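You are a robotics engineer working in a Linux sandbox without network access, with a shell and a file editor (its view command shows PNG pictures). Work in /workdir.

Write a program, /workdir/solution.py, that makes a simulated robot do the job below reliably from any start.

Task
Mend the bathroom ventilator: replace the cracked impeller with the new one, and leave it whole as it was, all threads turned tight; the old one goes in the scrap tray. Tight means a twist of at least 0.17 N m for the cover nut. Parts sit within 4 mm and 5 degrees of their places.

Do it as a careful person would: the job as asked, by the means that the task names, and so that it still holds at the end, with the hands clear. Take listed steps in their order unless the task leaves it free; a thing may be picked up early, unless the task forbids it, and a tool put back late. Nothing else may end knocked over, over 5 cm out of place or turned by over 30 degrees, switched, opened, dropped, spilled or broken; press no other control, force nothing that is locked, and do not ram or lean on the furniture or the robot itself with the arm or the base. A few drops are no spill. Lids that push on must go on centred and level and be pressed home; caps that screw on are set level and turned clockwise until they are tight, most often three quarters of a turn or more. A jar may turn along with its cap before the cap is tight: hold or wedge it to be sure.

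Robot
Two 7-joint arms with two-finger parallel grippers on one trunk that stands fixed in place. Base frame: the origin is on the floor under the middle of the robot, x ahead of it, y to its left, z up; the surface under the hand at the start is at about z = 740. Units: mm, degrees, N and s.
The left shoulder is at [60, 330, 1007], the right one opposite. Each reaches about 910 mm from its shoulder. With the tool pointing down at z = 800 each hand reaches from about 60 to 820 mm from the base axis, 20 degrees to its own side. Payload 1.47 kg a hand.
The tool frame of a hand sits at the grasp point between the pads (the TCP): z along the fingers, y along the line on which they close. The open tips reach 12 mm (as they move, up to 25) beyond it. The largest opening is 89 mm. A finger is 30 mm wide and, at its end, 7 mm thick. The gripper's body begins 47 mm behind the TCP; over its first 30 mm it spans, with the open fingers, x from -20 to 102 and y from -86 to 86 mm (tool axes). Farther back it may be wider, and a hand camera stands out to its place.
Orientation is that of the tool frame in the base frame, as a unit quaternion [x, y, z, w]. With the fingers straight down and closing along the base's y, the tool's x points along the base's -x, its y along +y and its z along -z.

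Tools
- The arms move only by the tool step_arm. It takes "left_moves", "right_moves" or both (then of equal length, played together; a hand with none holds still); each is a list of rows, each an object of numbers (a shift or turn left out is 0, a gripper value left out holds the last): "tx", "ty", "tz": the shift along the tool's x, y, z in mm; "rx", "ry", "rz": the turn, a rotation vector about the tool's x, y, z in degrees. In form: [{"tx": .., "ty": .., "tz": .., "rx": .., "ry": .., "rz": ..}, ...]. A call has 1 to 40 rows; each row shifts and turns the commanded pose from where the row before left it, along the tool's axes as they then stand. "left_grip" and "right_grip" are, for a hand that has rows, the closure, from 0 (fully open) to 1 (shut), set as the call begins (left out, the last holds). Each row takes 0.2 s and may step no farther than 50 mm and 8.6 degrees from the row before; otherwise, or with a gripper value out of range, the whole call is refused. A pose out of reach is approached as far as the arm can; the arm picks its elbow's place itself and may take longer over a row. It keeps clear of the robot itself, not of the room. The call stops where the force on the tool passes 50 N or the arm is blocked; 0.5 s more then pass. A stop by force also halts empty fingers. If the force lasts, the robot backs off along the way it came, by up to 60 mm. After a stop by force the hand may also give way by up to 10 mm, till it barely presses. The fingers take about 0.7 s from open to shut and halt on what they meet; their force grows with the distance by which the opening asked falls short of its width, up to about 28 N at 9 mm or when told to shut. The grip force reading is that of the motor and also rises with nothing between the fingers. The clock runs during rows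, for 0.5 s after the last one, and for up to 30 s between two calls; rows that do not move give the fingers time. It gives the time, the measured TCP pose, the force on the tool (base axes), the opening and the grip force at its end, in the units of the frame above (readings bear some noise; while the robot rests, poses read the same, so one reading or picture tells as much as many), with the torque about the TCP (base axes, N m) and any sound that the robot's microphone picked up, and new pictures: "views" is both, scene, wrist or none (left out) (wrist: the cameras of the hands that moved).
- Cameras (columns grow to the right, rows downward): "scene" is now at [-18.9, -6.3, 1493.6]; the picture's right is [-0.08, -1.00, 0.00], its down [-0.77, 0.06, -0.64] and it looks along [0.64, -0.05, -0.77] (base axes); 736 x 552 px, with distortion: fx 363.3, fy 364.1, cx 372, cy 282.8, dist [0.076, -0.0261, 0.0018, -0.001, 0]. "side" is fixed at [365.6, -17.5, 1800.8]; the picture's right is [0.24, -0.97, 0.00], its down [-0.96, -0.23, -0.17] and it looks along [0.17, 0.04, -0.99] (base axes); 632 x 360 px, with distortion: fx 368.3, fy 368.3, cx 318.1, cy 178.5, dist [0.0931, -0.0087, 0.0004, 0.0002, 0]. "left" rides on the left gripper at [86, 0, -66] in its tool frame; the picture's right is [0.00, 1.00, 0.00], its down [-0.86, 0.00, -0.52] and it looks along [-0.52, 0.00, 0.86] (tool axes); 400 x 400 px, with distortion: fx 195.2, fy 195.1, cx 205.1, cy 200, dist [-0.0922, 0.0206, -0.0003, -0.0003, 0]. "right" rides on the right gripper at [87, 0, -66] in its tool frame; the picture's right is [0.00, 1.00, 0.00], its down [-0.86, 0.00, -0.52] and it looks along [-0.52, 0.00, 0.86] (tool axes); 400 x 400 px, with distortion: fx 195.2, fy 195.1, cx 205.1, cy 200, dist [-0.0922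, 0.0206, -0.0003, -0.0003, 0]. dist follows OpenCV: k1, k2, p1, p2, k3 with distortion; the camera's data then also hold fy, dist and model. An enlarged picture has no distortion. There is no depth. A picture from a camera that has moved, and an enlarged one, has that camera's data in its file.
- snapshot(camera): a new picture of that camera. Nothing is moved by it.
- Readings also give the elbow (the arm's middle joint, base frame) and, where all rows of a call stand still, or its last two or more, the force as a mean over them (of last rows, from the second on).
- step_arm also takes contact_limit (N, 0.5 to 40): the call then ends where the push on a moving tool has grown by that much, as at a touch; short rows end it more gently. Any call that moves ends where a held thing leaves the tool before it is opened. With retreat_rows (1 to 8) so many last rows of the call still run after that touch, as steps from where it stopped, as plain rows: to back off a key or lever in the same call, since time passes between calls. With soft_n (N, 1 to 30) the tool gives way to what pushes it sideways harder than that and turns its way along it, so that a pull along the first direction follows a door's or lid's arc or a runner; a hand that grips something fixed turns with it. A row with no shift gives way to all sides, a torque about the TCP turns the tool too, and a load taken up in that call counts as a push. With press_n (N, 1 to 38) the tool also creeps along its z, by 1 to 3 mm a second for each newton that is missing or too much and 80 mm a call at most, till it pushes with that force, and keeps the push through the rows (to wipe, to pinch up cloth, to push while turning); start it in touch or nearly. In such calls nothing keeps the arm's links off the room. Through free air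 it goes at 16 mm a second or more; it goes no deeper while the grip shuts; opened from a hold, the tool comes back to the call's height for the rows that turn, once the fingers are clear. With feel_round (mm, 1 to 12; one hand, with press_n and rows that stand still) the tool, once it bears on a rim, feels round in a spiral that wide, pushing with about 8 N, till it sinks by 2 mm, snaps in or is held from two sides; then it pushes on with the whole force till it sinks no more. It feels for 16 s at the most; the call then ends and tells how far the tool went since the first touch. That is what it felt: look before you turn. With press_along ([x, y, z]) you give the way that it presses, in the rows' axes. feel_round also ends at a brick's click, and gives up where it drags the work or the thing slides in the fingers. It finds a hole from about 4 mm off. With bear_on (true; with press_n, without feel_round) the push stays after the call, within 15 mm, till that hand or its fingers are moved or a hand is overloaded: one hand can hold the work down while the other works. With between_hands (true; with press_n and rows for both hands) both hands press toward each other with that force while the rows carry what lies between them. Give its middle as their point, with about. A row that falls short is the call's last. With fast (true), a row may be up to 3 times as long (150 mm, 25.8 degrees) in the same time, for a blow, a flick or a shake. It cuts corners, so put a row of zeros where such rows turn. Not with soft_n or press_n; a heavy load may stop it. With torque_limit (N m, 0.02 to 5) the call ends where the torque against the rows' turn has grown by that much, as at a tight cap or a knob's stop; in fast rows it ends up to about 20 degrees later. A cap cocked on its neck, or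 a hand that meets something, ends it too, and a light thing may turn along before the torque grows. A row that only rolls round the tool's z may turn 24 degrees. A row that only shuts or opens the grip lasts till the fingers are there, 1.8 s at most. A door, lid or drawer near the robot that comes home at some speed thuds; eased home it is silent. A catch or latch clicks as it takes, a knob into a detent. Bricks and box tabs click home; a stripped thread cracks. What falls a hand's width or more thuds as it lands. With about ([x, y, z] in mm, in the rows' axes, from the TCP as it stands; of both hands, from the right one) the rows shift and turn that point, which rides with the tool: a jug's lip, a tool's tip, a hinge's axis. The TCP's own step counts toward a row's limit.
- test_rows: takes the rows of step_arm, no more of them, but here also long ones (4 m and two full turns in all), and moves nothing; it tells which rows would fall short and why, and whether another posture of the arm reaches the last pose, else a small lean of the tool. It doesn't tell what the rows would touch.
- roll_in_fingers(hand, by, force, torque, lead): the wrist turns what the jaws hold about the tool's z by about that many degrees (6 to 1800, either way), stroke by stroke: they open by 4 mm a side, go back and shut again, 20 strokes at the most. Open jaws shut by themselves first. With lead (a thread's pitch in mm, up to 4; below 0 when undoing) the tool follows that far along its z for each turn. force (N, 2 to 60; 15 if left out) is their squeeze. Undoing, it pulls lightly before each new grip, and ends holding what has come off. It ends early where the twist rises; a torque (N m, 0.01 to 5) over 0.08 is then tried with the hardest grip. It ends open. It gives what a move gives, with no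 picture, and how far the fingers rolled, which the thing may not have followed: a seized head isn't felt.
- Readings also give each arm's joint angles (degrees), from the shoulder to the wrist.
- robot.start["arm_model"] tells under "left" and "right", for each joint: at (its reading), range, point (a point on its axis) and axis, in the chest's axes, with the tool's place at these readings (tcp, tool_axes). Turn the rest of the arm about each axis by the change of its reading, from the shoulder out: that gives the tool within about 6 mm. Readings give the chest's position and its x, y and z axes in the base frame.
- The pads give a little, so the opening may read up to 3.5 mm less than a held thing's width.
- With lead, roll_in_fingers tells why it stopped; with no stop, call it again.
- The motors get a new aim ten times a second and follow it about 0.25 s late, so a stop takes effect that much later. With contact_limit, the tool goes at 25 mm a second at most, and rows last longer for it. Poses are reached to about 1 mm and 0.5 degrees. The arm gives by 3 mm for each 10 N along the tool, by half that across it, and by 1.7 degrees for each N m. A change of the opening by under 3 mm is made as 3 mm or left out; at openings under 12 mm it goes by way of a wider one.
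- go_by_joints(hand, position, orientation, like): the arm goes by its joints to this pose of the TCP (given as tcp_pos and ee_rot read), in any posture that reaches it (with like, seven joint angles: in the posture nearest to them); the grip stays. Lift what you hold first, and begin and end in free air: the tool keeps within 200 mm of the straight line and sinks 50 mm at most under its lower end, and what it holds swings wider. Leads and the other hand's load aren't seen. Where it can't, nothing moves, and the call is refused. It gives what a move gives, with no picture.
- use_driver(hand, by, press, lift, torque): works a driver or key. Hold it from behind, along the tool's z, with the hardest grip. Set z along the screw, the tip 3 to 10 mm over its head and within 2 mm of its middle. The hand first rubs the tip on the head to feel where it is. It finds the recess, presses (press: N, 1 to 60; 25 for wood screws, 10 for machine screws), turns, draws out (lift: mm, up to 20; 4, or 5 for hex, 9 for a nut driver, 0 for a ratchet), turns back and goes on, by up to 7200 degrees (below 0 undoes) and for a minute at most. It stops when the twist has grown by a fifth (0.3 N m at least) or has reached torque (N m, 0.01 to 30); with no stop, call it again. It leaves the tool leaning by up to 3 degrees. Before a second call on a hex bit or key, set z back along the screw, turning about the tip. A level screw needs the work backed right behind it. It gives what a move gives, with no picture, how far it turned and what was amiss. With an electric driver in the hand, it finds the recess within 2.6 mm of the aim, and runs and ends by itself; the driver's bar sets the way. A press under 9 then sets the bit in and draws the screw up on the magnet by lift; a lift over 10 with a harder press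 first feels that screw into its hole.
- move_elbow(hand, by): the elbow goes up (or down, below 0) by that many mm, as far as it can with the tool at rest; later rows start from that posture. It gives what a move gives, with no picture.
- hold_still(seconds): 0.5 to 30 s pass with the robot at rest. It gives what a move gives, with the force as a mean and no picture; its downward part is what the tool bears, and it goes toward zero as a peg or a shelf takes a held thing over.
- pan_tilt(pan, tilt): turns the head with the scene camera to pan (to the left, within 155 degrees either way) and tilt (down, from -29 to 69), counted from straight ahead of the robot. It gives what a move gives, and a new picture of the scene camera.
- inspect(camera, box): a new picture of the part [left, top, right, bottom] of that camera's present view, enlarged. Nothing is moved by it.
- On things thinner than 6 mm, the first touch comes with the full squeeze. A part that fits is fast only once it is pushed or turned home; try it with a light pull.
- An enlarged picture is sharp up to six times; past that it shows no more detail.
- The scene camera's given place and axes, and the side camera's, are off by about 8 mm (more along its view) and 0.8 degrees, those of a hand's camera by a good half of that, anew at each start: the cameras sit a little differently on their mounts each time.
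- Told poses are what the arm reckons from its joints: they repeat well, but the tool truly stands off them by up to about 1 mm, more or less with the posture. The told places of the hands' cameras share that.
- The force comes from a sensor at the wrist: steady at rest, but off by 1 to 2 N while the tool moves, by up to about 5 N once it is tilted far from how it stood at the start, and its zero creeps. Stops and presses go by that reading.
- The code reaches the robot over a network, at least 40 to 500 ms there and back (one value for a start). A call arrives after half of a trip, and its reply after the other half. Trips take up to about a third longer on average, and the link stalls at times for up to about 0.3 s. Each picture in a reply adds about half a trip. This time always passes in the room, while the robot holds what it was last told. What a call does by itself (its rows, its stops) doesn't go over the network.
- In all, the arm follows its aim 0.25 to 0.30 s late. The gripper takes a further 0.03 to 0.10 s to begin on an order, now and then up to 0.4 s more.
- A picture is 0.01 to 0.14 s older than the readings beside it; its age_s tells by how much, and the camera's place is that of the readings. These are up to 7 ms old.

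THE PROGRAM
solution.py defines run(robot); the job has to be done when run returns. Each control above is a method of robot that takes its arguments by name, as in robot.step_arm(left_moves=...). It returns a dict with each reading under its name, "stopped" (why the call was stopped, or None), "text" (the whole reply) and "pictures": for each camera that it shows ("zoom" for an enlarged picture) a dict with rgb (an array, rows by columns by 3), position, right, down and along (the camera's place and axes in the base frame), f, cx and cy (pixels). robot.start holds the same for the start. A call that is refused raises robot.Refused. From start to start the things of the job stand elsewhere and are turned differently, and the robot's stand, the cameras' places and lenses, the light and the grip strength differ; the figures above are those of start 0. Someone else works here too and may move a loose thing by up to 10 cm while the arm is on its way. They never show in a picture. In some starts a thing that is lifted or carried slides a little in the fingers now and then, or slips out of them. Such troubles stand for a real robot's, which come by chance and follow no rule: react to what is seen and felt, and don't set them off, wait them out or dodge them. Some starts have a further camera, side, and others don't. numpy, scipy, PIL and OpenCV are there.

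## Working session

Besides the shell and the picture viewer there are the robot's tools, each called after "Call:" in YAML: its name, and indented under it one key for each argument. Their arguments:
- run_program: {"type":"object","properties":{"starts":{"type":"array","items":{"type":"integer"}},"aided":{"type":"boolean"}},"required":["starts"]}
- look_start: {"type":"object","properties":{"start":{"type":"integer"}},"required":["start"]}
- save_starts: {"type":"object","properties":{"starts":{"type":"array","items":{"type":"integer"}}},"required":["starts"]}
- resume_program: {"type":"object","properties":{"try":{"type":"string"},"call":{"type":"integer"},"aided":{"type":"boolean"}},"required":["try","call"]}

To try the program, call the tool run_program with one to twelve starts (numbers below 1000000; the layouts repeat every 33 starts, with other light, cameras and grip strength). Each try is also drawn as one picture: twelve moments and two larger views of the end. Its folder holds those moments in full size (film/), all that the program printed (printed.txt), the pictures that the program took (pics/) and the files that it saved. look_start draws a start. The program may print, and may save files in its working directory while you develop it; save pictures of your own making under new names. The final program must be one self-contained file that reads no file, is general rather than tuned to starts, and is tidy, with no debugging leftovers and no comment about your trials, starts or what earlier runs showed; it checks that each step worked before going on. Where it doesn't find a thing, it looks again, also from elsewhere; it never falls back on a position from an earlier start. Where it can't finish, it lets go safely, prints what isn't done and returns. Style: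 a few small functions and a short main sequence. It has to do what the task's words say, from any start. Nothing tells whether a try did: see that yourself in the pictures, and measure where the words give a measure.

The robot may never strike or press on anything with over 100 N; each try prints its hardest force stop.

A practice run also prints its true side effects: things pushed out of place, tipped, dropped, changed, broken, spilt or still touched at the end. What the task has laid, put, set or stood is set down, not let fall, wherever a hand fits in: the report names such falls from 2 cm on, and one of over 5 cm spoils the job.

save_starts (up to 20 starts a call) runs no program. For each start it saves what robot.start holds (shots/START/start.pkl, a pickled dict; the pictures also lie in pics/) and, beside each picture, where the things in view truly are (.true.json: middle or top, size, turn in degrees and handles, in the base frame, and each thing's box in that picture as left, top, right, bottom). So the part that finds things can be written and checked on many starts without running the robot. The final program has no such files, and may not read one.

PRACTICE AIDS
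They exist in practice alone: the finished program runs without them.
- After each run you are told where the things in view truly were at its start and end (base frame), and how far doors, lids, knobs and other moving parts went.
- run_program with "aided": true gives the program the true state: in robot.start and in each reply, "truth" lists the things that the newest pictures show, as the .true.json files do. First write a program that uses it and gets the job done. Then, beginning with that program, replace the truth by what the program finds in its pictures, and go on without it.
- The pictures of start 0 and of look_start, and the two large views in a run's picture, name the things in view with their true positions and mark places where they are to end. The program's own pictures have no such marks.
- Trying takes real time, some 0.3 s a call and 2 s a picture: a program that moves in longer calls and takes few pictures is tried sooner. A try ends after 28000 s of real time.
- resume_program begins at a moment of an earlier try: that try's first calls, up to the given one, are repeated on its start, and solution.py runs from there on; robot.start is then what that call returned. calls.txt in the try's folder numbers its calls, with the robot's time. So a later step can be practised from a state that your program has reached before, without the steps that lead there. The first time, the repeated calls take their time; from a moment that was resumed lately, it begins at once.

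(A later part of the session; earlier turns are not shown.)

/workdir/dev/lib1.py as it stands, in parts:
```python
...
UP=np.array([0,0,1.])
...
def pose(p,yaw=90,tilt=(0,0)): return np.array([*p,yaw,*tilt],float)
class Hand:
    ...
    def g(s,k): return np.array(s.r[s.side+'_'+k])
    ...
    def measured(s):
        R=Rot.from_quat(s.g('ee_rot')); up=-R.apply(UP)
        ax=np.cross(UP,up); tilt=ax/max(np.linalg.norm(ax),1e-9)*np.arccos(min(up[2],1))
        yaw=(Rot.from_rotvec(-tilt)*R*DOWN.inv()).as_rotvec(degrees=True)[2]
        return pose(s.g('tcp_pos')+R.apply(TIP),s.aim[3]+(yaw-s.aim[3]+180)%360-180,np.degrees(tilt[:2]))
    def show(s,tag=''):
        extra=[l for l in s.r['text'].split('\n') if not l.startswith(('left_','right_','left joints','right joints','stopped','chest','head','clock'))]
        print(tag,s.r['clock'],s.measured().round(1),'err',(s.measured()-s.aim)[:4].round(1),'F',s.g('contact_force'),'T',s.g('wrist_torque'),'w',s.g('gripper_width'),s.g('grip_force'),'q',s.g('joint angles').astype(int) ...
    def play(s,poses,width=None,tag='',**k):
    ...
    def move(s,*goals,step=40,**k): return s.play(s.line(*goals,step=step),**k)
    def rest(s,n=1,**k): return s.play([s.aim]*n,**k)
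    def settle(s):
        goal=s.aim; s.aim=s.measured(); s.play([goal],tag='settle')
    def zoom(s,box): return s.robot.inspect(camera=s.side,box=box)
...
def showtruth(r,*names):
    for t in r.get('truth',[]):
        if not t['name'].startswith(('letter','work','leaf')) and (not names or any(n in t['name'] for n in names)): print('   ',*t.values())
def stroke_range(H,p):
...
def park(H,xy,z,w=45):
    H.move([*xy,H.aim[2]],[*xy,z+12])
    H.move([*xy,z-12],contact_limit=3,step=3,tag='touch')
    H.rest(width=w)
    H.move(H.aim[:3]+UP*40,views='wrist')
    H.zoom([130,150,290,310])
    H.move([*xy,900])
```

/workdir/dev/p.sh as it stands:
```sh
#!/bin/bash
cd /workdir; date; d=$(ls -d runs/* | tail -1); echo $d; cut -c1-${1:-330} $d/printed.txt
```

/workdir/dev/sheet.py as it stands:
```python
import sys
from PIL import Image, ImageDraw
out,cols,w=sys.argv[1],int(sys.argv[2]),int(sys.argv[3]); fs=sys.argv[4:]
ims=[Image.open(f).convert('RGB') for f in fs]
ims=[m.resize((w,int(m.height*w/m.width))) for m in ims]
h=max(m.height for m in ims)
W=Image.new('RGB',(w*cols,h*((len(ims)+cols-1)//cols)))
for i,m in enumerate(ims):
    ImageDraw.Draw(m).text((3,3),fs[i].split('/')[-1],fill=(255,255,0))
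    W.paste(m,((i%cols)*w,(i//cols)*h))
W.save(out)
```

View /workdir/pics/s.png

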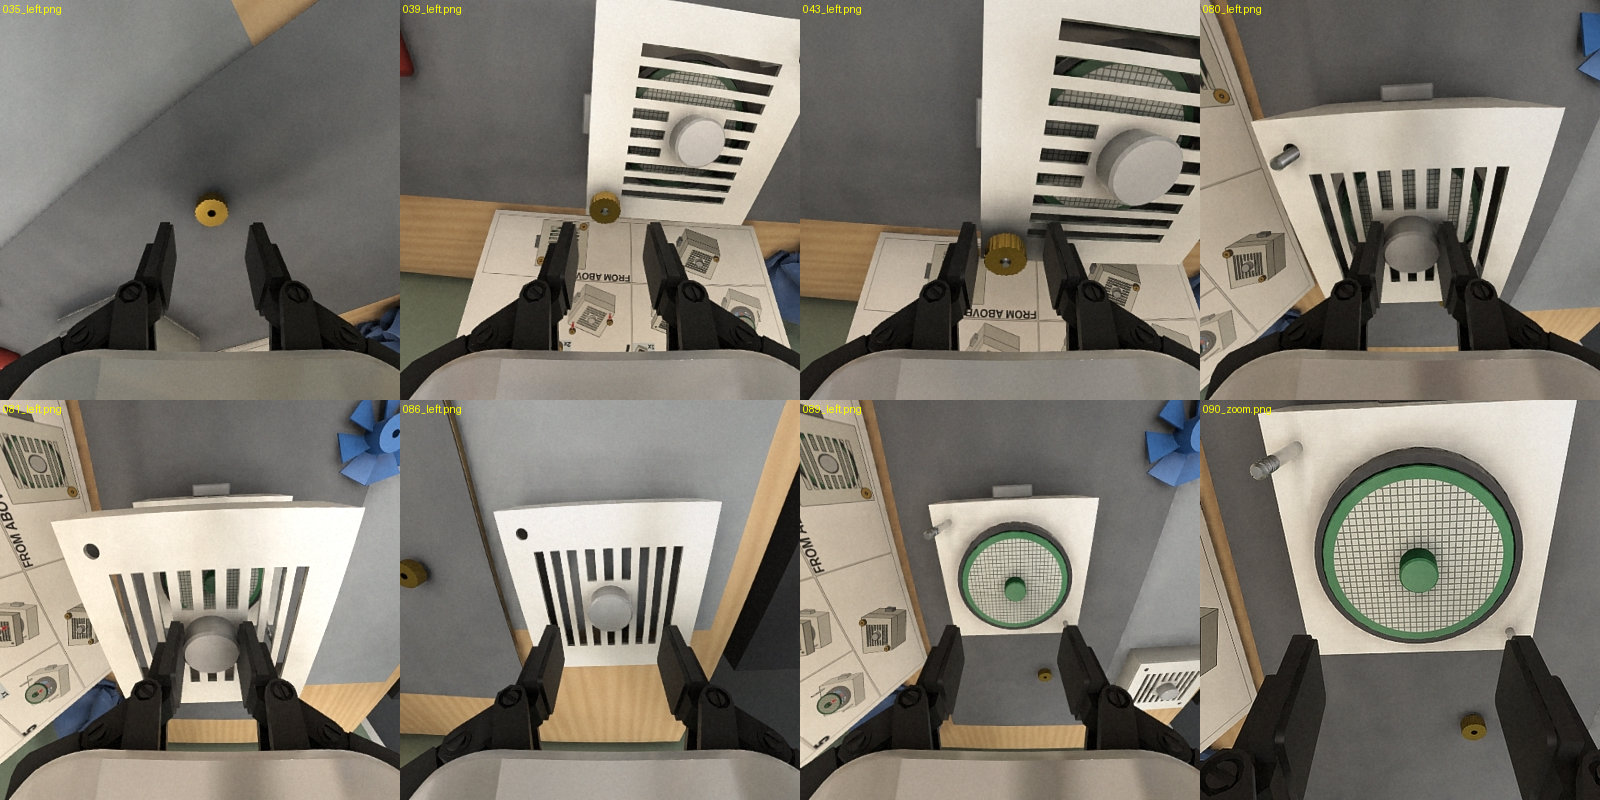

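```bash
cd /workdir; python3 - <<'E'
import re
s=open('dev/lib1.py').read()
a=s.index("        print(tag,s.r['clock']"); b=s.index("\n",a)
s=s[:a]+"""        f=lambda v,n=1:' '.join('%.*f'%(n,x) for x in v)
        if tag or extra or s.r['stopped']: print(tag,s.r['clock'],'@',f(s.measured()[:4]),'|e',f((s.measured()-s.aim)[:3]),'|F',f(s.g('contact_force')),'|T',f(s.g('wrist_torque'),2),'|w',s.g('gripper_width'),(s.r['stopped'] or '')[8:60],extra or '')"""+s[b:]
s=s.replace("print('   ',*t.values())","print('   ',*[v for k,v in t.items() if k!='size' or 'cracked' in t['name'] or 'cap' in t['name']or 'spin' in t['name']])")
open('dev/lib1.py','w').write(s)
E
cat > dev/e5.py <<'E'
def run(robot):
    H=Hand(robot,'left')
    c=np.array([639.7,90,0])
    H.move(c+UP*850,width=40);H.settle()
    H.move(c+UP*826,contact_limit=5)
    H.rest(width=0,views='wrist',tag='grip')
    H.move(c+UP*885,step=10,tag='lift')
    park(H,[620,400],749+7,40)
    H.move(pose(c+UP*900),pose(c+UP*860),views='wrist',width=60);showtruth(H.r)
    H.zoom([100,100,310,310])
    H.move(pose(c+[-49,0,835]),width=34);H.settle()
    H.move(c+[-49,0,811],contact_limit=4,views='wrist')
    H.rest(width=0,views='wrist',tag='grip')
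    H.move(c+[-49,0,825],step=2,tag='lift')
    H.move(c+[-49,0,885],step=10,views='wrist',tag='lift');showtruth(H.r,'ring')
    park(H,[370-49,150],740+6,34)
    H.move(pose(c+UP*900),pose(c+UP*830),views='wrist',width=40);showtruth(H.r)
    H.zoom([100,100,310,310])
    H.zoom([165,170,255,260])
    print(' '*1900)
E
cat dev/lib1.py dev/e5.py > solution.py
```

```text
(no output)
```

Call:
resume_program:
  try: "runs/006_start0"
  call: 89
  aided: true

```text
refused: call: 1 to 68 in that try
```

```bash
cd /workdir; dev/p.sh 200; d=$(ls -d runs/* | tail -1); ls $d/pics/*.png | xargs -n1 basename | tr '\n' ' '; tail -2 $d/calls.txt;  python3 dev/sheet.py pics/s.png 4 400 $(ls $d/pics/*.png | tail -n 9 | sed '5d')
```

```text
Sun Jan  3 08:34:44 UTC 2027
runs/006_start13
 2.9 [450.1 249.7 920.3  90.2  -0.    0.3] err [ 0.1 -0.3  0.3  0.2] F [0.3 0.  0.7] T [0.   0.05 0.  ] w 88.9 0.0 q [ 21 -12  -9 133  -2  58 -76] el [  53  341 1304]  
lean 0 160
 5.8 [635.4 148.8 898.8   7.5   0.1   0.2] err [-0.6 -0.2  0.3 -0.1] F [0.1 0.3 0.5] T [-0.05  0.02  0.  ] w 42.5 0.1 q [  18   28   -1   86    1   66 -155] el [ 235  272 1239]  
settle 7.0 [636.  149.  899.2   7.7   0.   -0.3] err [0.  0.  0.7 0.1] F [-0.1  0.3  0.7] T [-0.05 -0.01  0.  ] w 42.5 0.1 q [  19   27   -2   86    0   65 -155] el [ 233  271 1242]  
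 8.9 [636.2 148.7 867.4   7.7   0.   -0.3] err [ 0.2 -0.3  0.9  0.1] F [-0.1  0.2  0.1] T [-0.03 -0.01  0.01] w 42.5 0.1 q [  18   29   -1   89    0   60 -155] el [ 239  270 1235]  
 10.4 [636.8 148.8 849.    7.7   0.   -0.2] err [ 0.8 -0.2  0.5  0.1] F [ 0.1  0.4 -0.2] T [-0.07  0.03  0.01] w 42.5 0.0 q [  18   30   -1   90    0   58 -155] el [ 245  269 1232]  
turn 14.6 [636.9 148.6 850.3 327.5  -0.1  -0.4] err [ 0.9 -0.4  0.9 -0.1] F [-0.2  0.3 -2.8] T [0.01 0.03 0.03] w 24.2 27.8 q [ 59  46 -58  88  41  68 140] el [ 215  153 1189]  
row 2 steps farther than a row can; nothing moved
back 19.8 [636.3 148.8 850.7   7.7  -0.1  -0.4] err [ 0.3 -0.2  1.3  0.1] F [ 0.2 -0.1  0.3] T [0.01 0.03 0.  ] w 35.5 0.1 q [  19   30   -1   90    1   58 -155] el [ 243  268 1233]  
turn 23.8 [636.2 149.1 851.6 328.    0.   -0.3] err [0.2 0.1 1.3 0.4] F [-0.9 -0.1 -0.5] T [-0.02 -0.06 -0.01] w 24.2 27.7 q [ 59  46 -58  88  41  68 141] el [ 214  153 1189]  
back 27.9 [636.5 149.1 852.6   7.6   0.   -0.5] err [0.5 0.1 2.3 0. ] F [0.1 0.  0. ] T [0.   0.02 0.01] w 35.9 0.1 q [  19   30   -2   90    1   58 -155] el [ 243  268 1233]  
turn 32.2 [636.3 148.9 852.6 327.8  -0.1  -0.3] err [ 0.3 -0.1  1.4  0.3] F [ 0.9  0.  -2.3] T [0.03 0.03 0.  ] w 24.6 28.1 q [ 59  46 -58  88  41  68 141] el [ 215  154 1190]  
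back 36.3 [636.2 148.9 853.    7.7  -0.1  -0.4] err [ 0.2 -0.1  1.8  0.1] F [0.3 0.3 0. ] T [-0.03  0.05  0.  ] w 35.9 0.1 q [  19   30   -2   90    1   58 -155] el [ 242  268 1234]  
turn 40.4 [636.2 149.  853.7 327.8   0.   -0.4] err [0.2 0.  1.6 0.3] F [ 0.2  0.2 -1.9] T [0.05 0.04 0.  ] w 24.6 28.0 q [ 59  46 -58  88  41  68 141] el [ 214  154 1191]  
back 44.5 [636.8 149.2 854.4   7.6  -0.1  -0.5] err [0.8 0.2 2.3 0. ] F [0.1 0.  0.1] T [0.   0.01 0.01] w 36.3 0.0 q [  19   30   -2   90    1   58 -155] el [ 243  268 1234]  
turn 48.5 [636.5 148.8 854.8 327.8  -0.2  -0.3] err [ 0.5 -0.2  1.9  0.3] F [ 0.3 -0.7 -1.8] T [ 0.02  0.06 -0.01] w 25.0 28.2 q [ 59  45 -57  88  40  68 142] el [ 214  156 1193]  
back 52.6 [636.5 148.7 856.3   7.2  -0.2  -0.4] err [ 0.5 -0.3  3.4 -0.3] F [ 0.3 -0.4  0.2] T [0.06 0.04 0.  ] w 35.5 0.1 q [  18   30   -1   90    1   59 -156] el [ 243  269 1234]  
turn 56.9 [636.5 148.9 856.9 327.7  -0.   -0.5] err [ 0.5 -0.1  3.1  0.2] F [-0.1  0.4  0.1] T [-0.05 -0.01  0.01] w 25.0 28.2 q [ 59  45 -58  88  40  69 141] el [ 214  155 1192]  
back 60.9 [636.7 149.  856.8   7.6  -0.1  -0.4] err [ 0.7 -0.   3.   0. ] F [0.3 0.1 0.1] T [-0.01  0.04  0.01] w 35.9 0.1 q [  19   30   -2   90    1   59 -155] el [ 241  268 1234]  
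turn 65.3 [636.3 148.9 858.6 327.8  -0.2  -0.2] err [ 0.3 -0.1  3.9  0.3] F [ 0.  -0.1 -0.3] T [0.02 0.   0.  ] w 25.0 27.4 q [ 59  45 -58  88  40  69 141] el [ 214  156 1193]  
pull 2240 66.7 [636.4 149.2 861.5 327.7  -0.2  -0.3] err [0.4 0.2 3.8 0.2] F [ 0.   0.5 -0.3] T [-0.07 -0.01  0.  ] w 25.0 28.3 q [ 59  45 -58  87  40  69 141] el [ 213  157 1194]  
 68.2 [636.  149.  875.9 327.7  -0.2  -0.3] err [0.  0.  4.2 0.2] F [ 0.2  0.  -0.7] T [-0.01  0.03  0.  ] w 25.0 27.2 q [ 59  44 -59  87  39  71 142] el [ 212  160 1197]  
 69.2 [636.4 149.2 895.3 327.7  -0.2  -0.2] err [0.4 0.2 3.6 0.2] F [-0.1  0.  -0.3] T [ 0.   -0.01  0.01] w 25.0 28.0 q [ 59  43 -60  85  38  73 143] el [ 210  164 1202]  
    cover nut [636.0, 150.0, 898.0] [25.0, 24.0, 16.0] -17.0 0 [890.0, 906.0]
    cover nut [754.0, 31.0, 855.0] [25.0, 24.0, 16.0] -90.0 0 [847.0, 863.0]
 72.2 [575.2 309.8 765.5 327.7  -0.2  -0.3] err [ 0.2 -0.2  3.5  0.2] F [ 0.3  0.  -0.1] T [0.   0.05 0.01] w 25.0 27.8 q [ 55  40 -57 115  45  50 119] el [ 217  182 1212]  
touch 74.2 [574.9 309.7 754.4 327.7  -0.2  -0.3] err [-0.1 -0.3 16.4  0.2] F [ 0.1 -0.2  1.1] T [0.02 0.05 0.01] w 25.0 28.3 q [ 54  41 -56 115  46  49 118] el [ 221  180 1208] stopped in row 6 (left 
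 75.4 [574.9 309.7 754.3 327.7  -0.2  -0.3] err [ 0.   0.  -0.1  0. ] F [0.2 0.  0.7] T [0.   0.04 0.01] w 44.9 0.2 q [ 54  41 -56 115  46  49 118] el [ 221  180 1208]  
 76.5 [574.6 309.4 794.4 327.7  -0.2  -0.3] err [-0.3 -0.3  0.   0. ] F [ 0.8 -0.5  0. ] T [0.07 0.11 0.01] w 44.9 0.1 q [ 57  37 -61 115  42  52 121] el [ 205  188 1225]  
 78.5 [575.5 309.6 900.2 327.7  -0.1  -0.4] err [ 0.5 -0.4  0.2  0. ] F [0.4 0.5 0.2] T [-0.07  0.06  0.  ] w 44.9 0.0 q [ 65  28 -72 109  30  64 128] el [ 169  213 1257]  
lean 22 55.30323613404355
 85.2 [754.6  31.1 902.6 101.7 -21.6  -4.6] err [ 0.6  0.1 -0.8  0.3] F [ 0.5  0.4 -0.1] T [-0.05  0.06 -0.02] w 42.1 0.0 q [ 21  59 -11  38  30  73 -68] el [ 323  239 1111]  
settle 86.4 [754.1  31.1 903.5 101.2 -21.6  -4.2] err [ 0.1  0.1  0.2 -0.2] F [0.  0.6 0.5] T [-0.05  0.01  0.01] w 42.1 0.0 q [ 21  60 -11  37  30  74 -68] el [ 325  239 1108]  
 87.5 [753.7  30.1 871.4 101.1 -21.6  -4.1] err [-0.3 -0.9  0.1 -0.3] F [0.5 0.1 0.7] T [ 0.01  0.06 -0.02] w 42.1 0.1 q [ 21  59 -11  43  31  69 -70] el [ 323  235 1111]  
 89.2 [753.6  30.8 853.1 101.2 -21.7  -4. ] err [-0.4 -0.2 -0.3 -0.2] F [0.2 0.2 0.2] T [-0.01  0.03  0.01] w 42.1 0.1 q [ 21  59 -10  45  31  67 -71] el [ 322  235 1109]  
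turn 93.4 [753.9  30.5 854.6 212.   11.5 -18.5] err [-0.1 -0.5  1.   0. ] F [ 2.1 -1.6  2.4] T [-0.02  0.09 -0.04] w 25.0 28.0 q [ 48  66 -47  46  26  65  52] el [ 277  146 1091]  
back 95.7 [753.7  30.5 854.9 101.1 -21.5  -4.2] err [-0.3 -0.5  1.3 -0.3] F [ 0.2 -0.4  0.6] T [0.06 0.02 0.  ] w 35.5 0.0 q [ 21  59  -9  46  30  66 -71] el [ 321  236 1111]  
turn 100.0 [754.2  30.8 854.6 212.   11.9 -18.4] err [ 0.2 -0.2  0.7  0. ] F [ 0.8 -2.8  0.1] T [-0.07  0.07 -0.08] w 24.6 27.5 q [ 47  66 -47  45  25  66  52] el [ 280  147 1089]  
back 103.5 [753.8  30.9 855.4 101.2 -21.5  -4. ] err [-0.2 -0.1  1.5 -0.2] F [0.1 0.  0.2] T [0.02 0.03 0.  ] w 36.3 0.1 q [ 20  60  -8  44  28  67 -71] el [ 323  237 1109]  
turn 107.6 [754.5  30.9 855.8 212.2  11.7 -18.5] err [ 0.5 -0.1  1.6  0.2] F [ 3.7 -1.   0.3] T [ 0.01  0.16 -0.02] w 24.2 28.0 q [ 47  66 -45  45  23  66  53] el [ 280  148 1093]  
back 110.1 [754.3  31.6 856.  101.4 -21.3  -4. ] err [0.3 0.6 1.7 0. ] F [ 0.1  0.2 -0.1] T [-0.01  0.01  0.  ] w 35.9 0.0 q [ 20  59  -7  44  27  67 -70] el [ 323  238 1109]  
turn 114.2 [754.   30.8 856.7 212.   11.6 -18.4] err [ 0.  -0.2  2.1  0. ] F [-3.4 -0.7  0.3] T [-0.04  0.06 -0.03] w 23.8 28.3 q [ 47  66 -46  45  24  66  52] el [ 280  149 1092]  
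back 117.3 [754.6  32.7 856.9 101.7 -21.5  -4.1] err [0.6 1.7 2.3 0.3] F [-0.3 -0.1 -0.1] T [ 0.01 -0.04  0.02] w 35.9 0.1 q [ 20  59  -7  45  28  67 -70] el [ 324  239 1109]  
turn 121.6 [754.8  31.2 857.2 212.   11.5 -18.3] err [0.8 0.2 2.3 0. ] F [ 0.  -3.2  0.3] T [ 0.01  0.13 -0.05] w 24.2 28.4 q [ 46  65 -44  45  23  66  52] el [ 281  150 1093]  
back 123.9 [755.1  33.6 857.6 101.5 -21.5  -4.3] err [1.1 2.6 2.8 0.1] F [ 0.  -0.2 -0.1] T [0.05 0.   0.01] w 35.9 0.0 q [ 20  59  -6  45  27  66 -70] el [ 323  239 1112]  
turn 128.3 [756.4  33.1 858.2 212.3  11.6 -18.6] err [2.4 2.1 3.  0.3] F [ 2.4 -2.9  0.3] T [-0.23  0.03 -0.09] w 24.2 27.7 q [ 46  65 -44  45  23  66  53] el [ 282  151 1093]  
back 131.4 [754.4  32.8 857.9 101.5 -21.6  -4.1] err [0.4 1.8 2.8 0.1] F [ 0.3 -0.3  0.4] T [0.07 0.05 0.  ] w 35.9 0.0 q [ 19  59  -6  45  27  66 -70] el [ 324  241 1112]  
turn 135.6 [755.   31.3 859.  212.   11.3 -18.5] err [1.  0.3 3.5 0. ] F [ 2.9 -3.8 -0.2] T [ 0.01  0.03 -0.07] w 24.2 27.7 q [ 46  65 -44  45  23  65  52] el [ 280  150 1094]  
back 138.5 [754.7  33.4 858.3 101.7 -21.6  -4. ] err [0.7 2.4 2.8 0.3] F [0.  0.1 0.3] T [0.01 0.   0.01] w 35.9 0.0 q [ 19  59  -5  44  26  67 -69] el [ 325  242 1110]  
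turn 142.8 [754.7  31.4 859.  212.   11.4 -18.5] err [0.7 0.4 3.2 0. ] F [ 0.4 -3.9  0.1] T [-0.16  0.07 -0.05] w 24.2 27.4 q [ 46  65 -43  46  22  65  53] el [ 279  151 1096]  
back 145.9 [754.8  34.2 860.4 101.7 -21.5  -4.2] err [0.8 3.2 4.6 0.3] F [-0.1  0.1  0.1] T [ 0.01 -0.01  0.02] w 35.9 0.0 q [ 19  59  -4  45  25  66 -69] el [ 324  242 1113]  
turn 150.0 [754.1  30.9 860.9 212.3  11.3 -18.1] err [ 0.1 -0.1  4.8  0.3] F [-1.9 -2.4  0.3] T [-0.15  0.08 -0.04] w 24.2 28.2 q [ 45  65 -42  44  20  66  54] el [ 283  154 1094]  
back 153.1 [755.7  34.1 860.6 101.7 -21.8  -4.3] err [1.7 3.1 4.5 0.3] F [0.3 0.1 0.1] T [ 0.01  0.04 -0.01] w 35.9 0.2 q [ 18  59  -3  45  24  66 -69] el [ 325  244 1113]  
turn 157.8 [757.3  34.  860.5 212.3  11.6 -18.4] err [3.3 3.  4.1 0.3] F [ 2.1 -2.6  0.4] T [-0.18 -0.07 -0.06] w 24.2 27.9 q [ 45  65 -42  44  21  66  53] el [ 284  154 1094]  
back 160.2 [755.6  34.4 860.5 102.  -21.6  -4.2] err [1.6 3.4 4.1 0.6] F [ 0.4 -0.5 -0.1] T [ 0.08  0.05 -0.01] w 35.9 0.0 q [ 18  59  -3  44  24  67 -69] el [ 326  244 1110]  
turn 164.3 [755.3  32.2 862.3 212.1  11.2 -18.6] err [1.3 1.2 5.6 0.2] F [ 1.1 -4.7  2. ] T [-0.11  0.1  -0.08] w 24.2 28.4 q [ 45  64 -42  46  20  65  53] el [ 281  153 1098]  
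back 167.6 [755.4  34.8 861.5 101.5 -21.5  -4.1] err [1.4 3.8 4.8 0.1] F [ 0.3 -0.2 -1. ] T [0.01 0.05 0.  ] w 35.9 0.0 q [ 17  59   0  45  22  66 -68] el [ 325  247 1111]  
turn 171.9 [757.   34.7 862.3 212.5  11.3 -18.4] err [3.  3.7 5.3 0.5] F [ 4.6 -4.1  0.2] T [ 0.02  0.06 -0.08] w 24.2 27.8 q [ 44  64 -40  45  18  65  54] el [ 283  157 1099]  
back 175.2 [755.7  35.9 862.7 102.2 -21.5  -4.3] err [1.7 4.9 5.7 0.8] F [ 0.   0.4 -0.1] T [-0.04 -0.01  0.01] w 35.9 0.0 q [ 16  58   1  45  19  66 -67] el [ 325  250 1113]  
turn 179.5 [756.3  33.4 863.8 212.6  11.5 -18.4] err [2.3 2.4 6.5 0.6] F [ 3.3 -4.2  0.8] T [-0.06 -0.1  -0.08] w 24.2 27.8 q [ 44  63 -38  45  16  65  55] el [ 283  157 1100]  
back 182.7 [755.9  35.9 862.7 101.9 -21.7  -4.1] err [1.9 4.9 5.3 0.5] F [-0.2 -0.2  0.1] T [ 0.07 -0.03  0.03] w 35.9 0.0 q [ 15  59   3  45  18  66 -67] el [ 327  252 1112]  
turn 187.1 [757.5  35.5 863.7 212.9  11.5 -18.2] err [3.5 4.5 6.  0.9] F [ 2.5 -3.3  0.1] T [-0.07 -0.03 -0.05] w 24.2 27.7 q [ 43  63 -36  44  15  66  56] el [ 287  160 1098]  
back 191.1 [756.3  36.1 864.4 102.2 -21.6  -4. ] err [2.3 5.1 6.8 0.8] F [-0.1  0.3  0.3] T [-0.02 -0.01  0.01] w 35.9 0.0 q [ 14  59   4  44  16  66 -66] el [ 327  253 1111]  
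turn 195.4 [756.6  34.4 866.1 212.8  11.5 -18.4] err [2.6 3.4 8.1 0.8] F [ 2.2 -4.4  1.1] T [-0.21 -0.09 -0.09] w 24.2 27.8 q [ 43  62 -35  45  13  65  56] el [ 285  160 1102]  
back 198.5 [757.2  37.4 866.9 102.1 -21.7  -4.4] err [3.2 6.4 8.9 0.7] F [0.2 0.  0.6] T [0.04 0.02 0.  ] w 35.9 0.1 q [ 14  59   6  45  15  66 -66] el [ 327  256 1113]  
turn 202.9 [758.3  36.8 866.3 212.6  11.4 -18.4] err [4.3 5.8 8.  0.6] F [ 3.7 -3.4  0.6] T [-0.06 -0.03 -0.1 ] w 24.2 27.7 q [ 42  62 -34  45  12  65  56] el [ 287  164 1102]  
back 206.8 [756.8  37.3 866.4 102.2 -21.8  -4.2] err [2.8 6.3 8.1 0.9] F [ 0.4 -0.1 -0.1] T [ 0.03  0.05 -0.01] w 35.9 0.0 q [ 13  59   7  45  14  66 -65] el [ 329  258 1113]  
turn 211.1 [757.1  34.9 866.8 212.8  11.4 -18.3] err [3.1 3.9 8.2 0.8] F [ 3.6 -3.3  1.9] T [-0.04  0.03 -0.09] w 24.2 28.2 q [ 41  62 -33  44  11  65  57] el [ 287  164 1104]  
back 214.3 [756.7  37.6 865.5 102.2 -21.9  -4.2] err [2.7 6.6 6.9 0.9] F [-0.1  0.3 -0.2] T [-0.03 -0.02  0.02] w 35.9 0.1 q [ 13  59   8  45  13  65 -65] el [ 329  258 1113]  
turn 218.7 [757.7  36.2 867.3 212.9  11.6 -18.5] err [3.7 5.2 8.4 0.9] F [ 3.3 -3.6  0.5] T [-0.02  0.01 -0.11] w 24.2 28.3 q [ 41  62 -32  44  10  65  57] el [ 288  165 1104]  
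back 222.0 [757.   38.2 866.9 102.2 -21.9  -4.2] err [3.  7.2 8.  0.8] F [0.2 0.5 0.3] T [-0.02  0.02 -0.01] w 35.9 0.1 q [ 12  59   9  45  12  65 -65] el [ 329  261 1113]  
turn 226.3 [758.2  37.3 867.8 213.   11.6 -18.2] err [4.2 6.3 8.6 1. ] F [ 4.8 -3.9  0.1] T [-0.17 -0.03 -0.07] w 24.2 27.6 q [ 40  62 -31  44   9  66  57] el [ 288  166 1104]  
back 230.4 [756.9  39.3 866.6 102.4 -21.8  -4.3] err [2.9 8.3 7.4 1. ] F [-0.4  0.1  0.8] T [ 0.04 -0.04  0.02] w 35.9 0.1 q [ 12  58  10  45  11  65 -64] el [ 328  262 1114]  
turn 234.4 [757.2  36.8 867.7 213.4  11.6 -18.3] err [3.2 5.8 8.2 1.4] F [ 0.3 -4.8  0.1] T [-0.14  0.01 -0.04] w 24.2 27.8 q [ 41  61 -30  44   8  65  58] el [ 289  166 1106]  
pull 2212 235.9 [757.1  36.9 869.3 213.4  11.6 -18.3] err [3.1 5.9 6.8 1.4] F [ 0.7 -4.1 -0.8] T [-0.17 -0.03 -0.06] w 24.2 27.8 q [ 41  61 -30  45   8  65  58] el [ 287  167 1106]  
 238.2 [757.2  38.6 884.6 213.1  11.8 -18.3] err [3.2 7.6 8.1 1.1] F [-0.3  0.  -0.1] T [ 0.   -0.01 -0.01] w 24.2 28.0 q [ 40  61 -30  42   8  68  57] el [ 290  170 1106]  
 239.2 [757.2  39.5 903.8 213.1  11.7 -17.9] err [3.2 8.5 7.3 1.1] F [ 0.4 -0.3 -0.3] T [0.03 0.09 0.02] w 24.2 27.6 q [ 38  62 -30  36   8  72  57] el [ 295  174 1101]  
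    cover nut [574.0, 310.0, 757.0] [25.0, 24.0, 16.0] -17.0 0 [749.0, 765.0]
    cover nut [759.0, 41.0, 897.0] [25.0, 24.0, 16.0] -70.0 1 [889.0, 905.0]
 242.7 [642.2 315.8 768.8 213.1  11.6 -18. ] err [-2.8  5.8  6.8  1.1] F [-0.1  0.4  0.1] T [-0.06  0.02 -0.02] w 24.2 27.8 q [ 37  31 -33 120   7  17  37] el [ 228  236 1234]  
touch 244.4 [642.7 314.8 763.6 213.1  11.6 -18. ] err [-2.3  4.8 25.6  1.1] F [-0.2  0.6  0.7] T [-0.06  0.02 -0.01] w 24.2 27.8 q [ 37  32 -32 119   7  16  37] el [ 230  236 1232] stopped in row 4 (l
 245.6 [642.7 314.8 763.5 213.1  11.6 -18. ] err [ 0.   0.  -0.1 -0. ] F [-0.1  0.4  0.2] T [-0.05  0.   -0.02] w 44.9 0.1 q [ 37  32 -32 119   7  16  37] el [ 230  236 1231]  
 246.7 [642.9 314.6 803.5 213.   11.6 -18.1] err [ 0.1 -0.2 -0.1 -0.1] F [0.4 0.4 0.6] T [-0.06  0.09 -0.02] w 44.9 0.1 q [ 40  27 -36 119   4  21  38] el [ 210  243 1247]  
 248.8 [644.7 310.2 900.1 213.1  11.6 -18. ] err [-0.3  0.2  0.1 -0. ] F [-0.3 -0.2  0.3] T [ 0.02 -0.02 -0.01] w 44.9 0.0 q [ 46  16 -43 115  -3  35  41] el [ 169  267 1276]  
 253.1 [694.   90.2 899.9  90.2   0.1   0.1] err [-1.   0.2 -0.1  0.2] F [ 0.1 -0.1  0.8] T [0.01 0.03 0.  ] w 60.1 0.0 q [ 23  47  -4  54   3  78 -70] el [ 292  235 1167]  
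settle 254.4 [695.3  90.4 900.   89.7   0.2  -0. ] err [ 0.3  0.4  0.  -0.3] F [0.3 0.4 0.6] T [-0.06  0.06  0.01] w 60.1 0.1 q [ 23  47  -4  54   3  78 -71] el [ 294  235 1165]  
 255.7 [695.2  90.2 868.3  89.7   0.   -0. ] err [ 0.2  0.2 -1.7 -0.3] F [ 0.   0.4 -0.4] T [-0.06 -0.01  0.  ] w 60.1 0.1 q [ 24  48  -6  58   5  73 -71] el [ 293  230 1164]  
 257.3 [695.7  90.2 848.   89.7  -0.   -0.2] err [ 0.7  0.2 -1.  -0.3] F [0.1 0.2 0.7] T [-0.02  0.01  0.01] w 60.1 0.0 q [ 24  48  -6  61   5  70 -72] el [ 293  230 1160]  
 259.3 [696.1  90.3 848.5  89.7  -0.   -0.2] err [ 1.1  0.3 -0.5 -0.3] F [-0.1  0.   0.5] T [ 0.09 -0.1   0.03] w 33.9 27.4 q [ 24  48  -6  61   5  70 -72] el [ 293  230 1160]  
 261.9 [695.5  89.8 914.7  89.7  -0.   -0.2] err [ 0.5 -0.2 -0.3 -0.3] F [ 0.3  0.5 -0.9] T [-0.07  0.05  0.01] w 33.9 27.5 q [ 23  47  -6  51   4  80 -71] el [ 293  234 1165]  
    new impeller [520.0, -37.0, 762.0] [87.0, 89.0, 26.0] -104.0 0 [749.0, 775.0]
    inlet ring [697.0, 95.0, 814.0] [112.0, 112.0, 18.0] -87.0 0 [805.0, 823.0]
    dust filter [697.0, 96.0, 829.0] [102.0, 102.0, 20.0] -87.0 0 [819.0, 839.0]
    louvred cover [695.0, 95.0, 902.0] [150.0, 150.0, 54.0] -87.0 0 [875.0, 929.0]
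    cover nut [574.0, 310.0, 757.0] [25.0, 24.0, 16.0] -17.0 0 [749.0, 765.0]
    cover nut [644.0, 316.0, 757.0] [25.0, 24.0, 16.0] -71.0 0 [749.0, 765.0]
    scrap [605.0, -250.0, 753.0] [124.0, 124.0] -90.0
    ventilator housing [697.0, 88.0, 807.0] [162.0, 150.0, 116.0] -87.0 0 [749.0, 865.0]
 265.9 [341.2 331.7 789.8  89.7  -0.   -0.2] err [ 1.2  1.7 -2.2 -0.3] F [ 0.2  0.5 -0.2] T [-0.07  0.03  0.  ] w 33.9 27.5 q [ 16 -21 -19 165 -12  34 -82] el [   6  363 1298]  
touch 267.9 [341.9 331.2 779.4  89.7  -0.   -0.2] err [ 1.9  1.2 11.4 -0.3] F [0.2 0.8 0.5] T [-0.03  0.01  0.04] w 33.9 28.1 q [ 16 -18 -19 166 -11  31 -82] el [  19  360 1300] stopped in row 6 (left
 269.2 [342.  331.2 779.4  89.7  -0.   -0.2] err [0.1 0.  0.  0. ] F [0.3 0.8 0.9] T [-0.11  0.05  0.01] w 60.1 0.0 q [ 16 -18 -19 166 -11  31 -82] el [  19  360 1300]  
 270.3 [341.1 331.6 819.3  89.7  -0.   -0.3] err [-0.7  0.4 -0.1  0. ] F [0.1 0.4 0.9] T [-0.04  0.01  0.  ] w 60.1 0.0 q [ 15 -27 -17 164 -12  42 -81] el [ -22  370 1290]  
 272.5 [339.9 329.9 900.2  89.7  -0.   -0.2] err [-0.1 -0.1  0.2  0. ] F [0.1 0.5 0.4] T [-0.08  0.01  0.01] w 60.1 0.0 q [ 16 -37 -15 156 -10  60 -81] el [ -70  382 1269]  
 275.6 [695.5  90.4 901.   90.2   0.1   0.2] err [0.5 0.4 1.  0.2] F [0.6 0.  1.1] T [0.   0.07 0.01] w 60.1 0.1 q [ 23  48  -6  53   4  78 -71] el [ 294  232 1164]  
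    new impeller [520.0, -37.0, 762.0] [87.0, 89.0, 26.0] -104.0 0 [749.0, 775.0]
    inlet ring [697.0, 95.0, 814.0] [112.0, 112.0, 18.0] -87.0 0 [805.0, 823.0]
    dust filter [697.0, 96.0, 829.0] [102.0, 102.0, 20.0] -87.0 0 [819.0, 839.0]
    louvred cover [341.0, 337.0, 767.0] [150.0, 150.0, 54.0] -87.0 0 [740.0, 794.0]
    cover nut [574.0, 310.0, 757.0] [25.0, 24.0, 16.0] -17.0 0 [749.0, 765.0]
    cover nut [644.0, 316.0, 757.0] [25.0, 24.0, 16.0] -71.0 0 [749.0, 765.0]
    scrap [605.0, -250.0, 753.0] [124.0, 124.0] -90.0
    ventilator housing [697.0, 88.0, 807.0] [162.0, 150.0, 116.0] -87.0 0 [749.0, 865.0]
                                                                                                                                                                                                        
000_left.png 000_right.png 000_scene.png 000_side.png 002_left.png 006_left.png 031_left.png 036_left.png 037_zoom.png 040_left.png 044_left.png 101_left.png 106_left.png 107_zoom.png 109_left.png 114_left.png 115_left.png 120_left.png 121_zoom.png 123_left.png 124_zoom.png 125_scene.png 93 276.1 s inspect
94 276.6 s snapshot
```

View /workdir/pics/s.png

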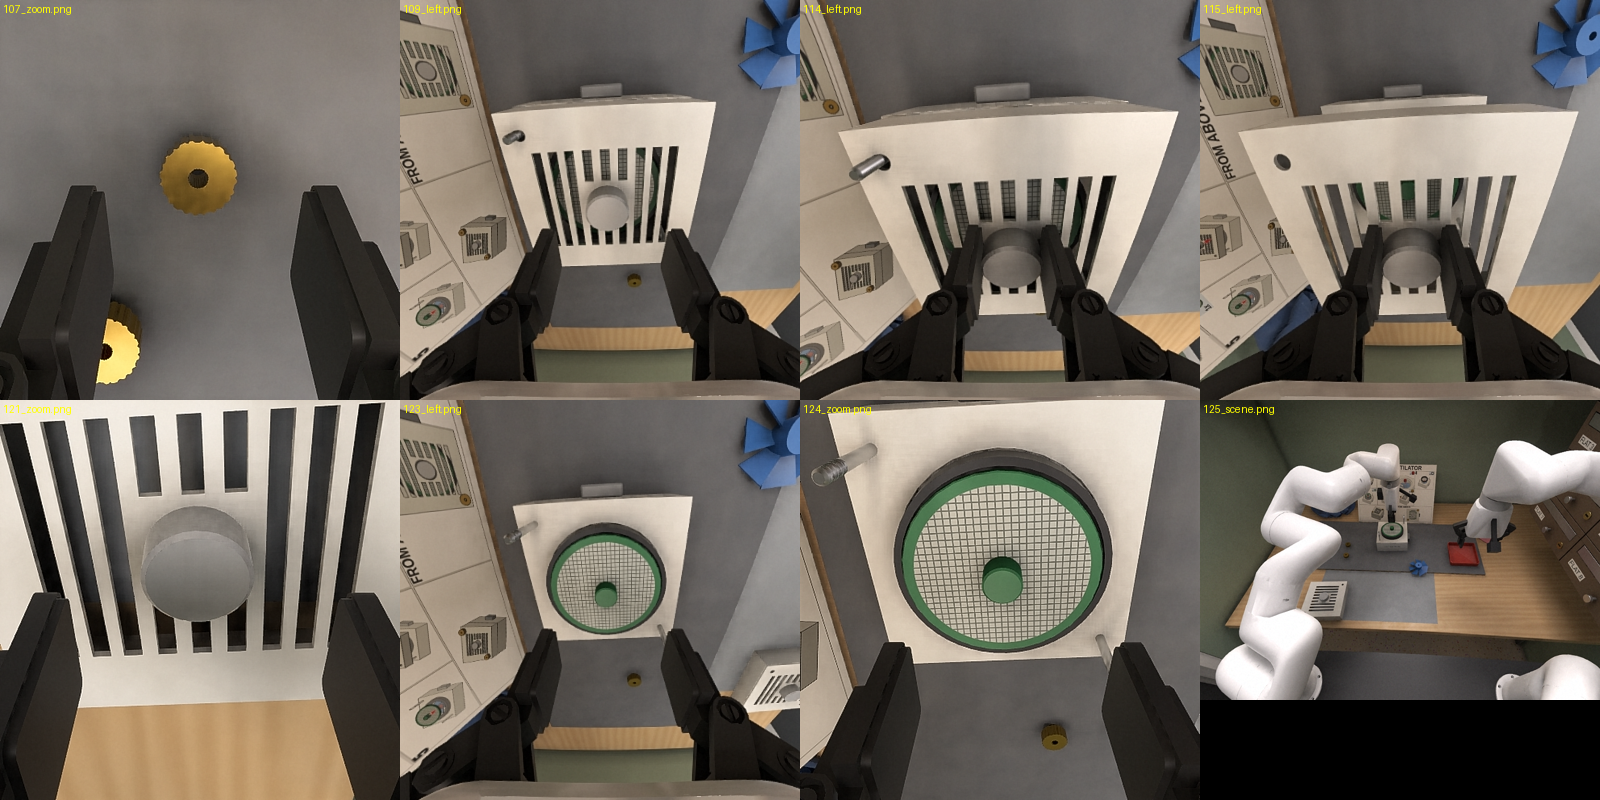

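```bash
cd /workdir; cat > dev/p.sh <<'E'
#!/bin/bash
cd /workdir; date; d=$(ls -dt runs/* | head -1); echo $d; sed 's/  */ /g' $d/printed.txt | cut -c1-${1:-200} | tail -n ${2:-40}; tail -1 $d/calls.txt;  ls $d/pics/*.png | xargs -n1 basename | tail -n 14 | tr '\n' ' '
E
```

```text
(no output)
```

Call:
resume_program:
  try: "runs/006_start0"
  call: 68
  aided: true

```text
start 0: the program ran to its end; ended at 219 s after 28 calls; force stops 0; side effects: none; picture: runs/007_start0/film.png
truly, at the start (base frame, mm): new impeller middle [461.0, -47.0, 762.0], turned 14.0 degrees; inlet ring middle [645.0, 90.0, 814.0], turned -90.0 degrees; dust filter middle [645.0, 90.0, 829.0], turned -90.0 degrees; louvred cover middle [645.0, 90.0, 836.0], turned -90.0 degrees; cover nut middle [586.0, 149.0, 855.0], turned -90.0 degrees; cover nut middle [704.0, 31.0, 855.0], turned -90.0 degrees; scrap top [555.0, -250.0, 753.0], turned -90.0 degrees; letter box lock of flat 5 middle [412.0, -510.0, 1115.0], turned to 0.0 degrees (shut 0.0, open 90.0); letter box door of flat 6 middle [242.0, -496.0, 1132.0], turned to 0.0 degrees (shut 0.0, open 88.0); letter flap of flat 6 middle [242.0, -496.0, 1165.0], turned to -0.0 degrees (shut 0.0, open 80.0); letter flap of flat 8 middle [242.0, -496.0, 1040.0], turned to -0.0 degrees (shut 0.0, open 80.0); letter box door of flat 8 middle [242.0, -496.0, 1007.0], turned to 0.0 degrees (shut 0.0, open 88.0); letter box door of flat 5 middle [512.0, -496.0, 1132.0], turned to 0.0 degrees (shut 0.0, open 88.0); letter box lock of flat 7 middle [412.0, -510.0, 990.0], turned to 0.0 degrees (shut 0.0, open 90.0); letter flap of flat 5 middle [512.0, -496.0, 1165.0], turned to -0.0 degrees (shut 0.0, open 80.0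); letter flap of flat 7 middle [512.0, -496.0, 1040.0], turned to -0.0 degrees (shut 0.0, open 80.0)
truly, at the end (base frame, mm): new impeller middle [461.0, -47.0, 762.0], turned 14.0 degrees; inlet ring middle [369.0, 149.0, 749.0], turned -92.0 degrees; dust filter middle [622.0, 402.0, 759.0], turned -91.0 degrees; louvred cover middle [356.0, 344.0, 767.0], turned -90.0 degrees; spinner cap middle [643.0, 91.0, 806.0], turned -90.0 degrees; cover nut middle [524.0, 310.0, 757.0], turned -19.0 degrees; cover nut middle [589.0, 309.0, 757.0], turned -13.0 degrees; cracked impeller middle [643.0, 92.0, 784.0], turned -90.0 degrees; scrap top [555.0, -250.0, 753.0], turned -90.0 degrees; ventilator housing middle [643.0, 85.0, 807.0], turned -90.0 degrees; work board middle [615.0, 90.0, 744.0], turned -90.0 degrees; leaflet middle [891.0, 79.0, 873.0], turned -90.0 degrees; letter box lock of flat 5 middle [412.0, -510.0, 1115.0], turned to 0.0 degrees (shut 0.0, open 90.0); letter box door of flat 6 middle [242.0, -496.0, 1132.0], turned to 0.0 degrees (shut 0.0, open 88.0); scrap tray middle [555.0, -250.0, 762.0], turned -90.0 degrees; letter flap of flat 6 middle [242.0, -496.0, 1165.0], turned to -0.0 degrees (shut 0.0, open 80.0)
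truly, parts that move: letter box lock of flat 5 turns from 0 (shut) to 90 (open) degrees: 0 at the start, 0 to 0 on the way, 0 at the end; letter box door of flat 6 turns from 0 (shut) to 88 (open) degrees: 0 at the start, 0 to 0 on the way, 0 at the end; letter flap of flat 6 turns from 0 (shut) to 80 (open) degrees: -0 at the start, -0 to -0 on the way, -0 at the end; letter flap of flat 8 turns from 0 (shut) to 80 (open) degrees: -0 at the start, -0 to -0 on the way, -0 at the end; letter box door of flat 8 turns from 0 (shut) to 88 (open) degrees: 0 at the start, 0 to 0 on the way, 0 at the end; letter box door of flat 5 turns from 0 (shut) to 88 (open) degrees: 0 at the start, 0 to 0 on the way, 0 at the end; letter box lock of flat 7 turns from 0 (shut) to 90 (open) degrees: 0 at the start, 0 to 0 on the way, 0 at the end; letter flap of flat 5 turns from 0 (shut) to 80 (open) degrees: -0 at the start, -0 to -0 on the way, -0 at the end
.0] -92.0 0 [740.0, 758.0]
    dust filter [622.0, 402.0, 759.0] -91.0 0 [749.0, 769.0]
    louvred cover [356.0, 344.0, 767.0] -90.0 0 [740.0, 794.0]
    spinner cap [643.0, 91.0, 806.0] [22.0, 22.0, 17.0] -90.0 0 [797.0, 814.0]
    cover nut [524.0, 310.0, 757.0] -19.0 0 [749.0, 765.0]
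    cover nut [589.0, 309.0, 757.0] -13.0 0 [749.0, 765.0]
    cracked impeller [643.0, 92.0, 784.0] [87.0, 89.0, 26.0] -90.0 0 [771.0, 797.0]
    scrap [555.0, -250.0, 753.0] -90.0
    ventilator housing [643.0, 85.0, 807.0] -90.0 0 [749.0, 865.0]
    scrap tray [555.0, -250.0, 762.0] -90.0 0 [749.0, 775.0]
```

```bash
cd /workdir; dev/p.sh 200 | grep -v -e nut -e scrap -e new; d=$(ls -dt runs/* | head -1);  python3 dev/sheet.py pics/s.png 3 400 $(ls $d/pics/*.png | tail -n 9 | sed -n '1p;3p;4p;7p;8p;9p')
```

```text
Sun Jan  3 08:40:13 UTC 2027
runs/007_start0
settle 181.4 @ 640.6 90.7 849.5 87.2 |e 0.9 0.7 -0.5 |F 0.2 -0.3 -0.4 |T 0.04 0.02 0.00 |w 40.0 
grip 184.3 @ 640.4 90.2 826.2 87.2 |e 0.7 0.2 0.2 |F -0.2 -0.4 2.3 |T 0.04 0.02 0.02 |w 20.0 
lift 186.2 @ 640.2 90.9 883.7 87.2 |e 0.5 0.9 -1.3 |F -0.2 -0.4 -0.7 |T 0.07 -0.03 0.00 |w 20.0 
touch 190.9 @ 621.0 400.7 756.0 87.3 |e 1.0 0.7 12.0 |F -0.3 -0.2 0.0 |T 0.03 0.00 0.01 |w 20.0 in row 6 (left hand): the force on the tool changed 
 inlet ring [642.0, 92.0, 814.0] -90.0 0 [805.0, 823.0]
 dust filter [622.0, 402.0, 759.0] -91.0 0 [749.0, 769.0]
 louvred cover [356.0, 344.0, 767.0] -90.0 0 [740.0, 794.0]
 spinner cap [643.0, 91.0, 806.0] [22.0, 22.0, 17.0] -90.0 0 [797.0, 814.0]
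 cracked impeller [643.0, 92.0, 784.0] [87.0, 89.0, 26.0] -90.0 0 [771.0, 797.0]
 ventilator housing [643.0, 85.0, 807.0] -90.0 0 [749.0, 865.0]
settle 200.8 @ 590.6 90.3 834.2 89.8 |e -0.1 0.3 -0.8 |F -0.1 0.0 0.0 |T 0.01 -0.02 0.00 |w 33.5 
grip 203.5 @ 594.4 90.6 812.1 90.2 |e 3.7 0.6 1.1 |F 5.3 0.0 0.0 |T 0.00 -0.14 0.03 |w 17.6 
lift 205.7 @ 590.8 89.2 824.2 90.0 |e 0.1 -0.8 -0.8 |F -0.1 -0.1 -0.5 |T 0.01 0.01 0.00 |w 17.6 
lift 207.5 @ 590.7 89.4 885.0 90.0 |e 0.0 -0.6 0.0 |F -0.2 0.0 -0.7 |T 0.01 -0.01 0.00 |w 17.6 
 inlet ring [638.0, 90.0, 890.0] -92.0 3 [878.0, 903.0]
touch 212.2 @ 321.4 148.6 746.2 90.0 |e 0.4 -1.4 12.2 |F -0.2 0.2 0.5 |T -0.01 0.01 0.00 |w 17.6 in row 6 (left hand): the force on the tool changed 
 inlet ring [369.0, 149.0, 749.0] -92.0 0 [740.0, 758.0]
 dust filter [622.0, 402.0, 759.0] -91.0 0 [749.0, 769.0]
 louvred cover [356.0, 344.0, 767.0] -90.0 0 [740.0, 794.0]
 spinner cap [643.0, 91.0, 806.0] [22.0, 22.0, 17.0] -90.0 0 [797.0, 814.0]
 cracked impeller [643.0, 92.0, 784.0] [87.0, 89.0, 26.0] -90.0 0 [771.0, 797.0]
 ventilator housing [643.0, 85.0, 807.0] -90.0 0 [749.0, 865.0]
 
96 219.3 s inspect
090_scene.png 094_left.png 100_left.png 101_zoom.png 103_left.png 104_zoom.png 108_left.png 109_left.png 111_left.png 116_left.png 117_zoom.png 119_left.png 120_zoom.png 121_zoom.png 
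```

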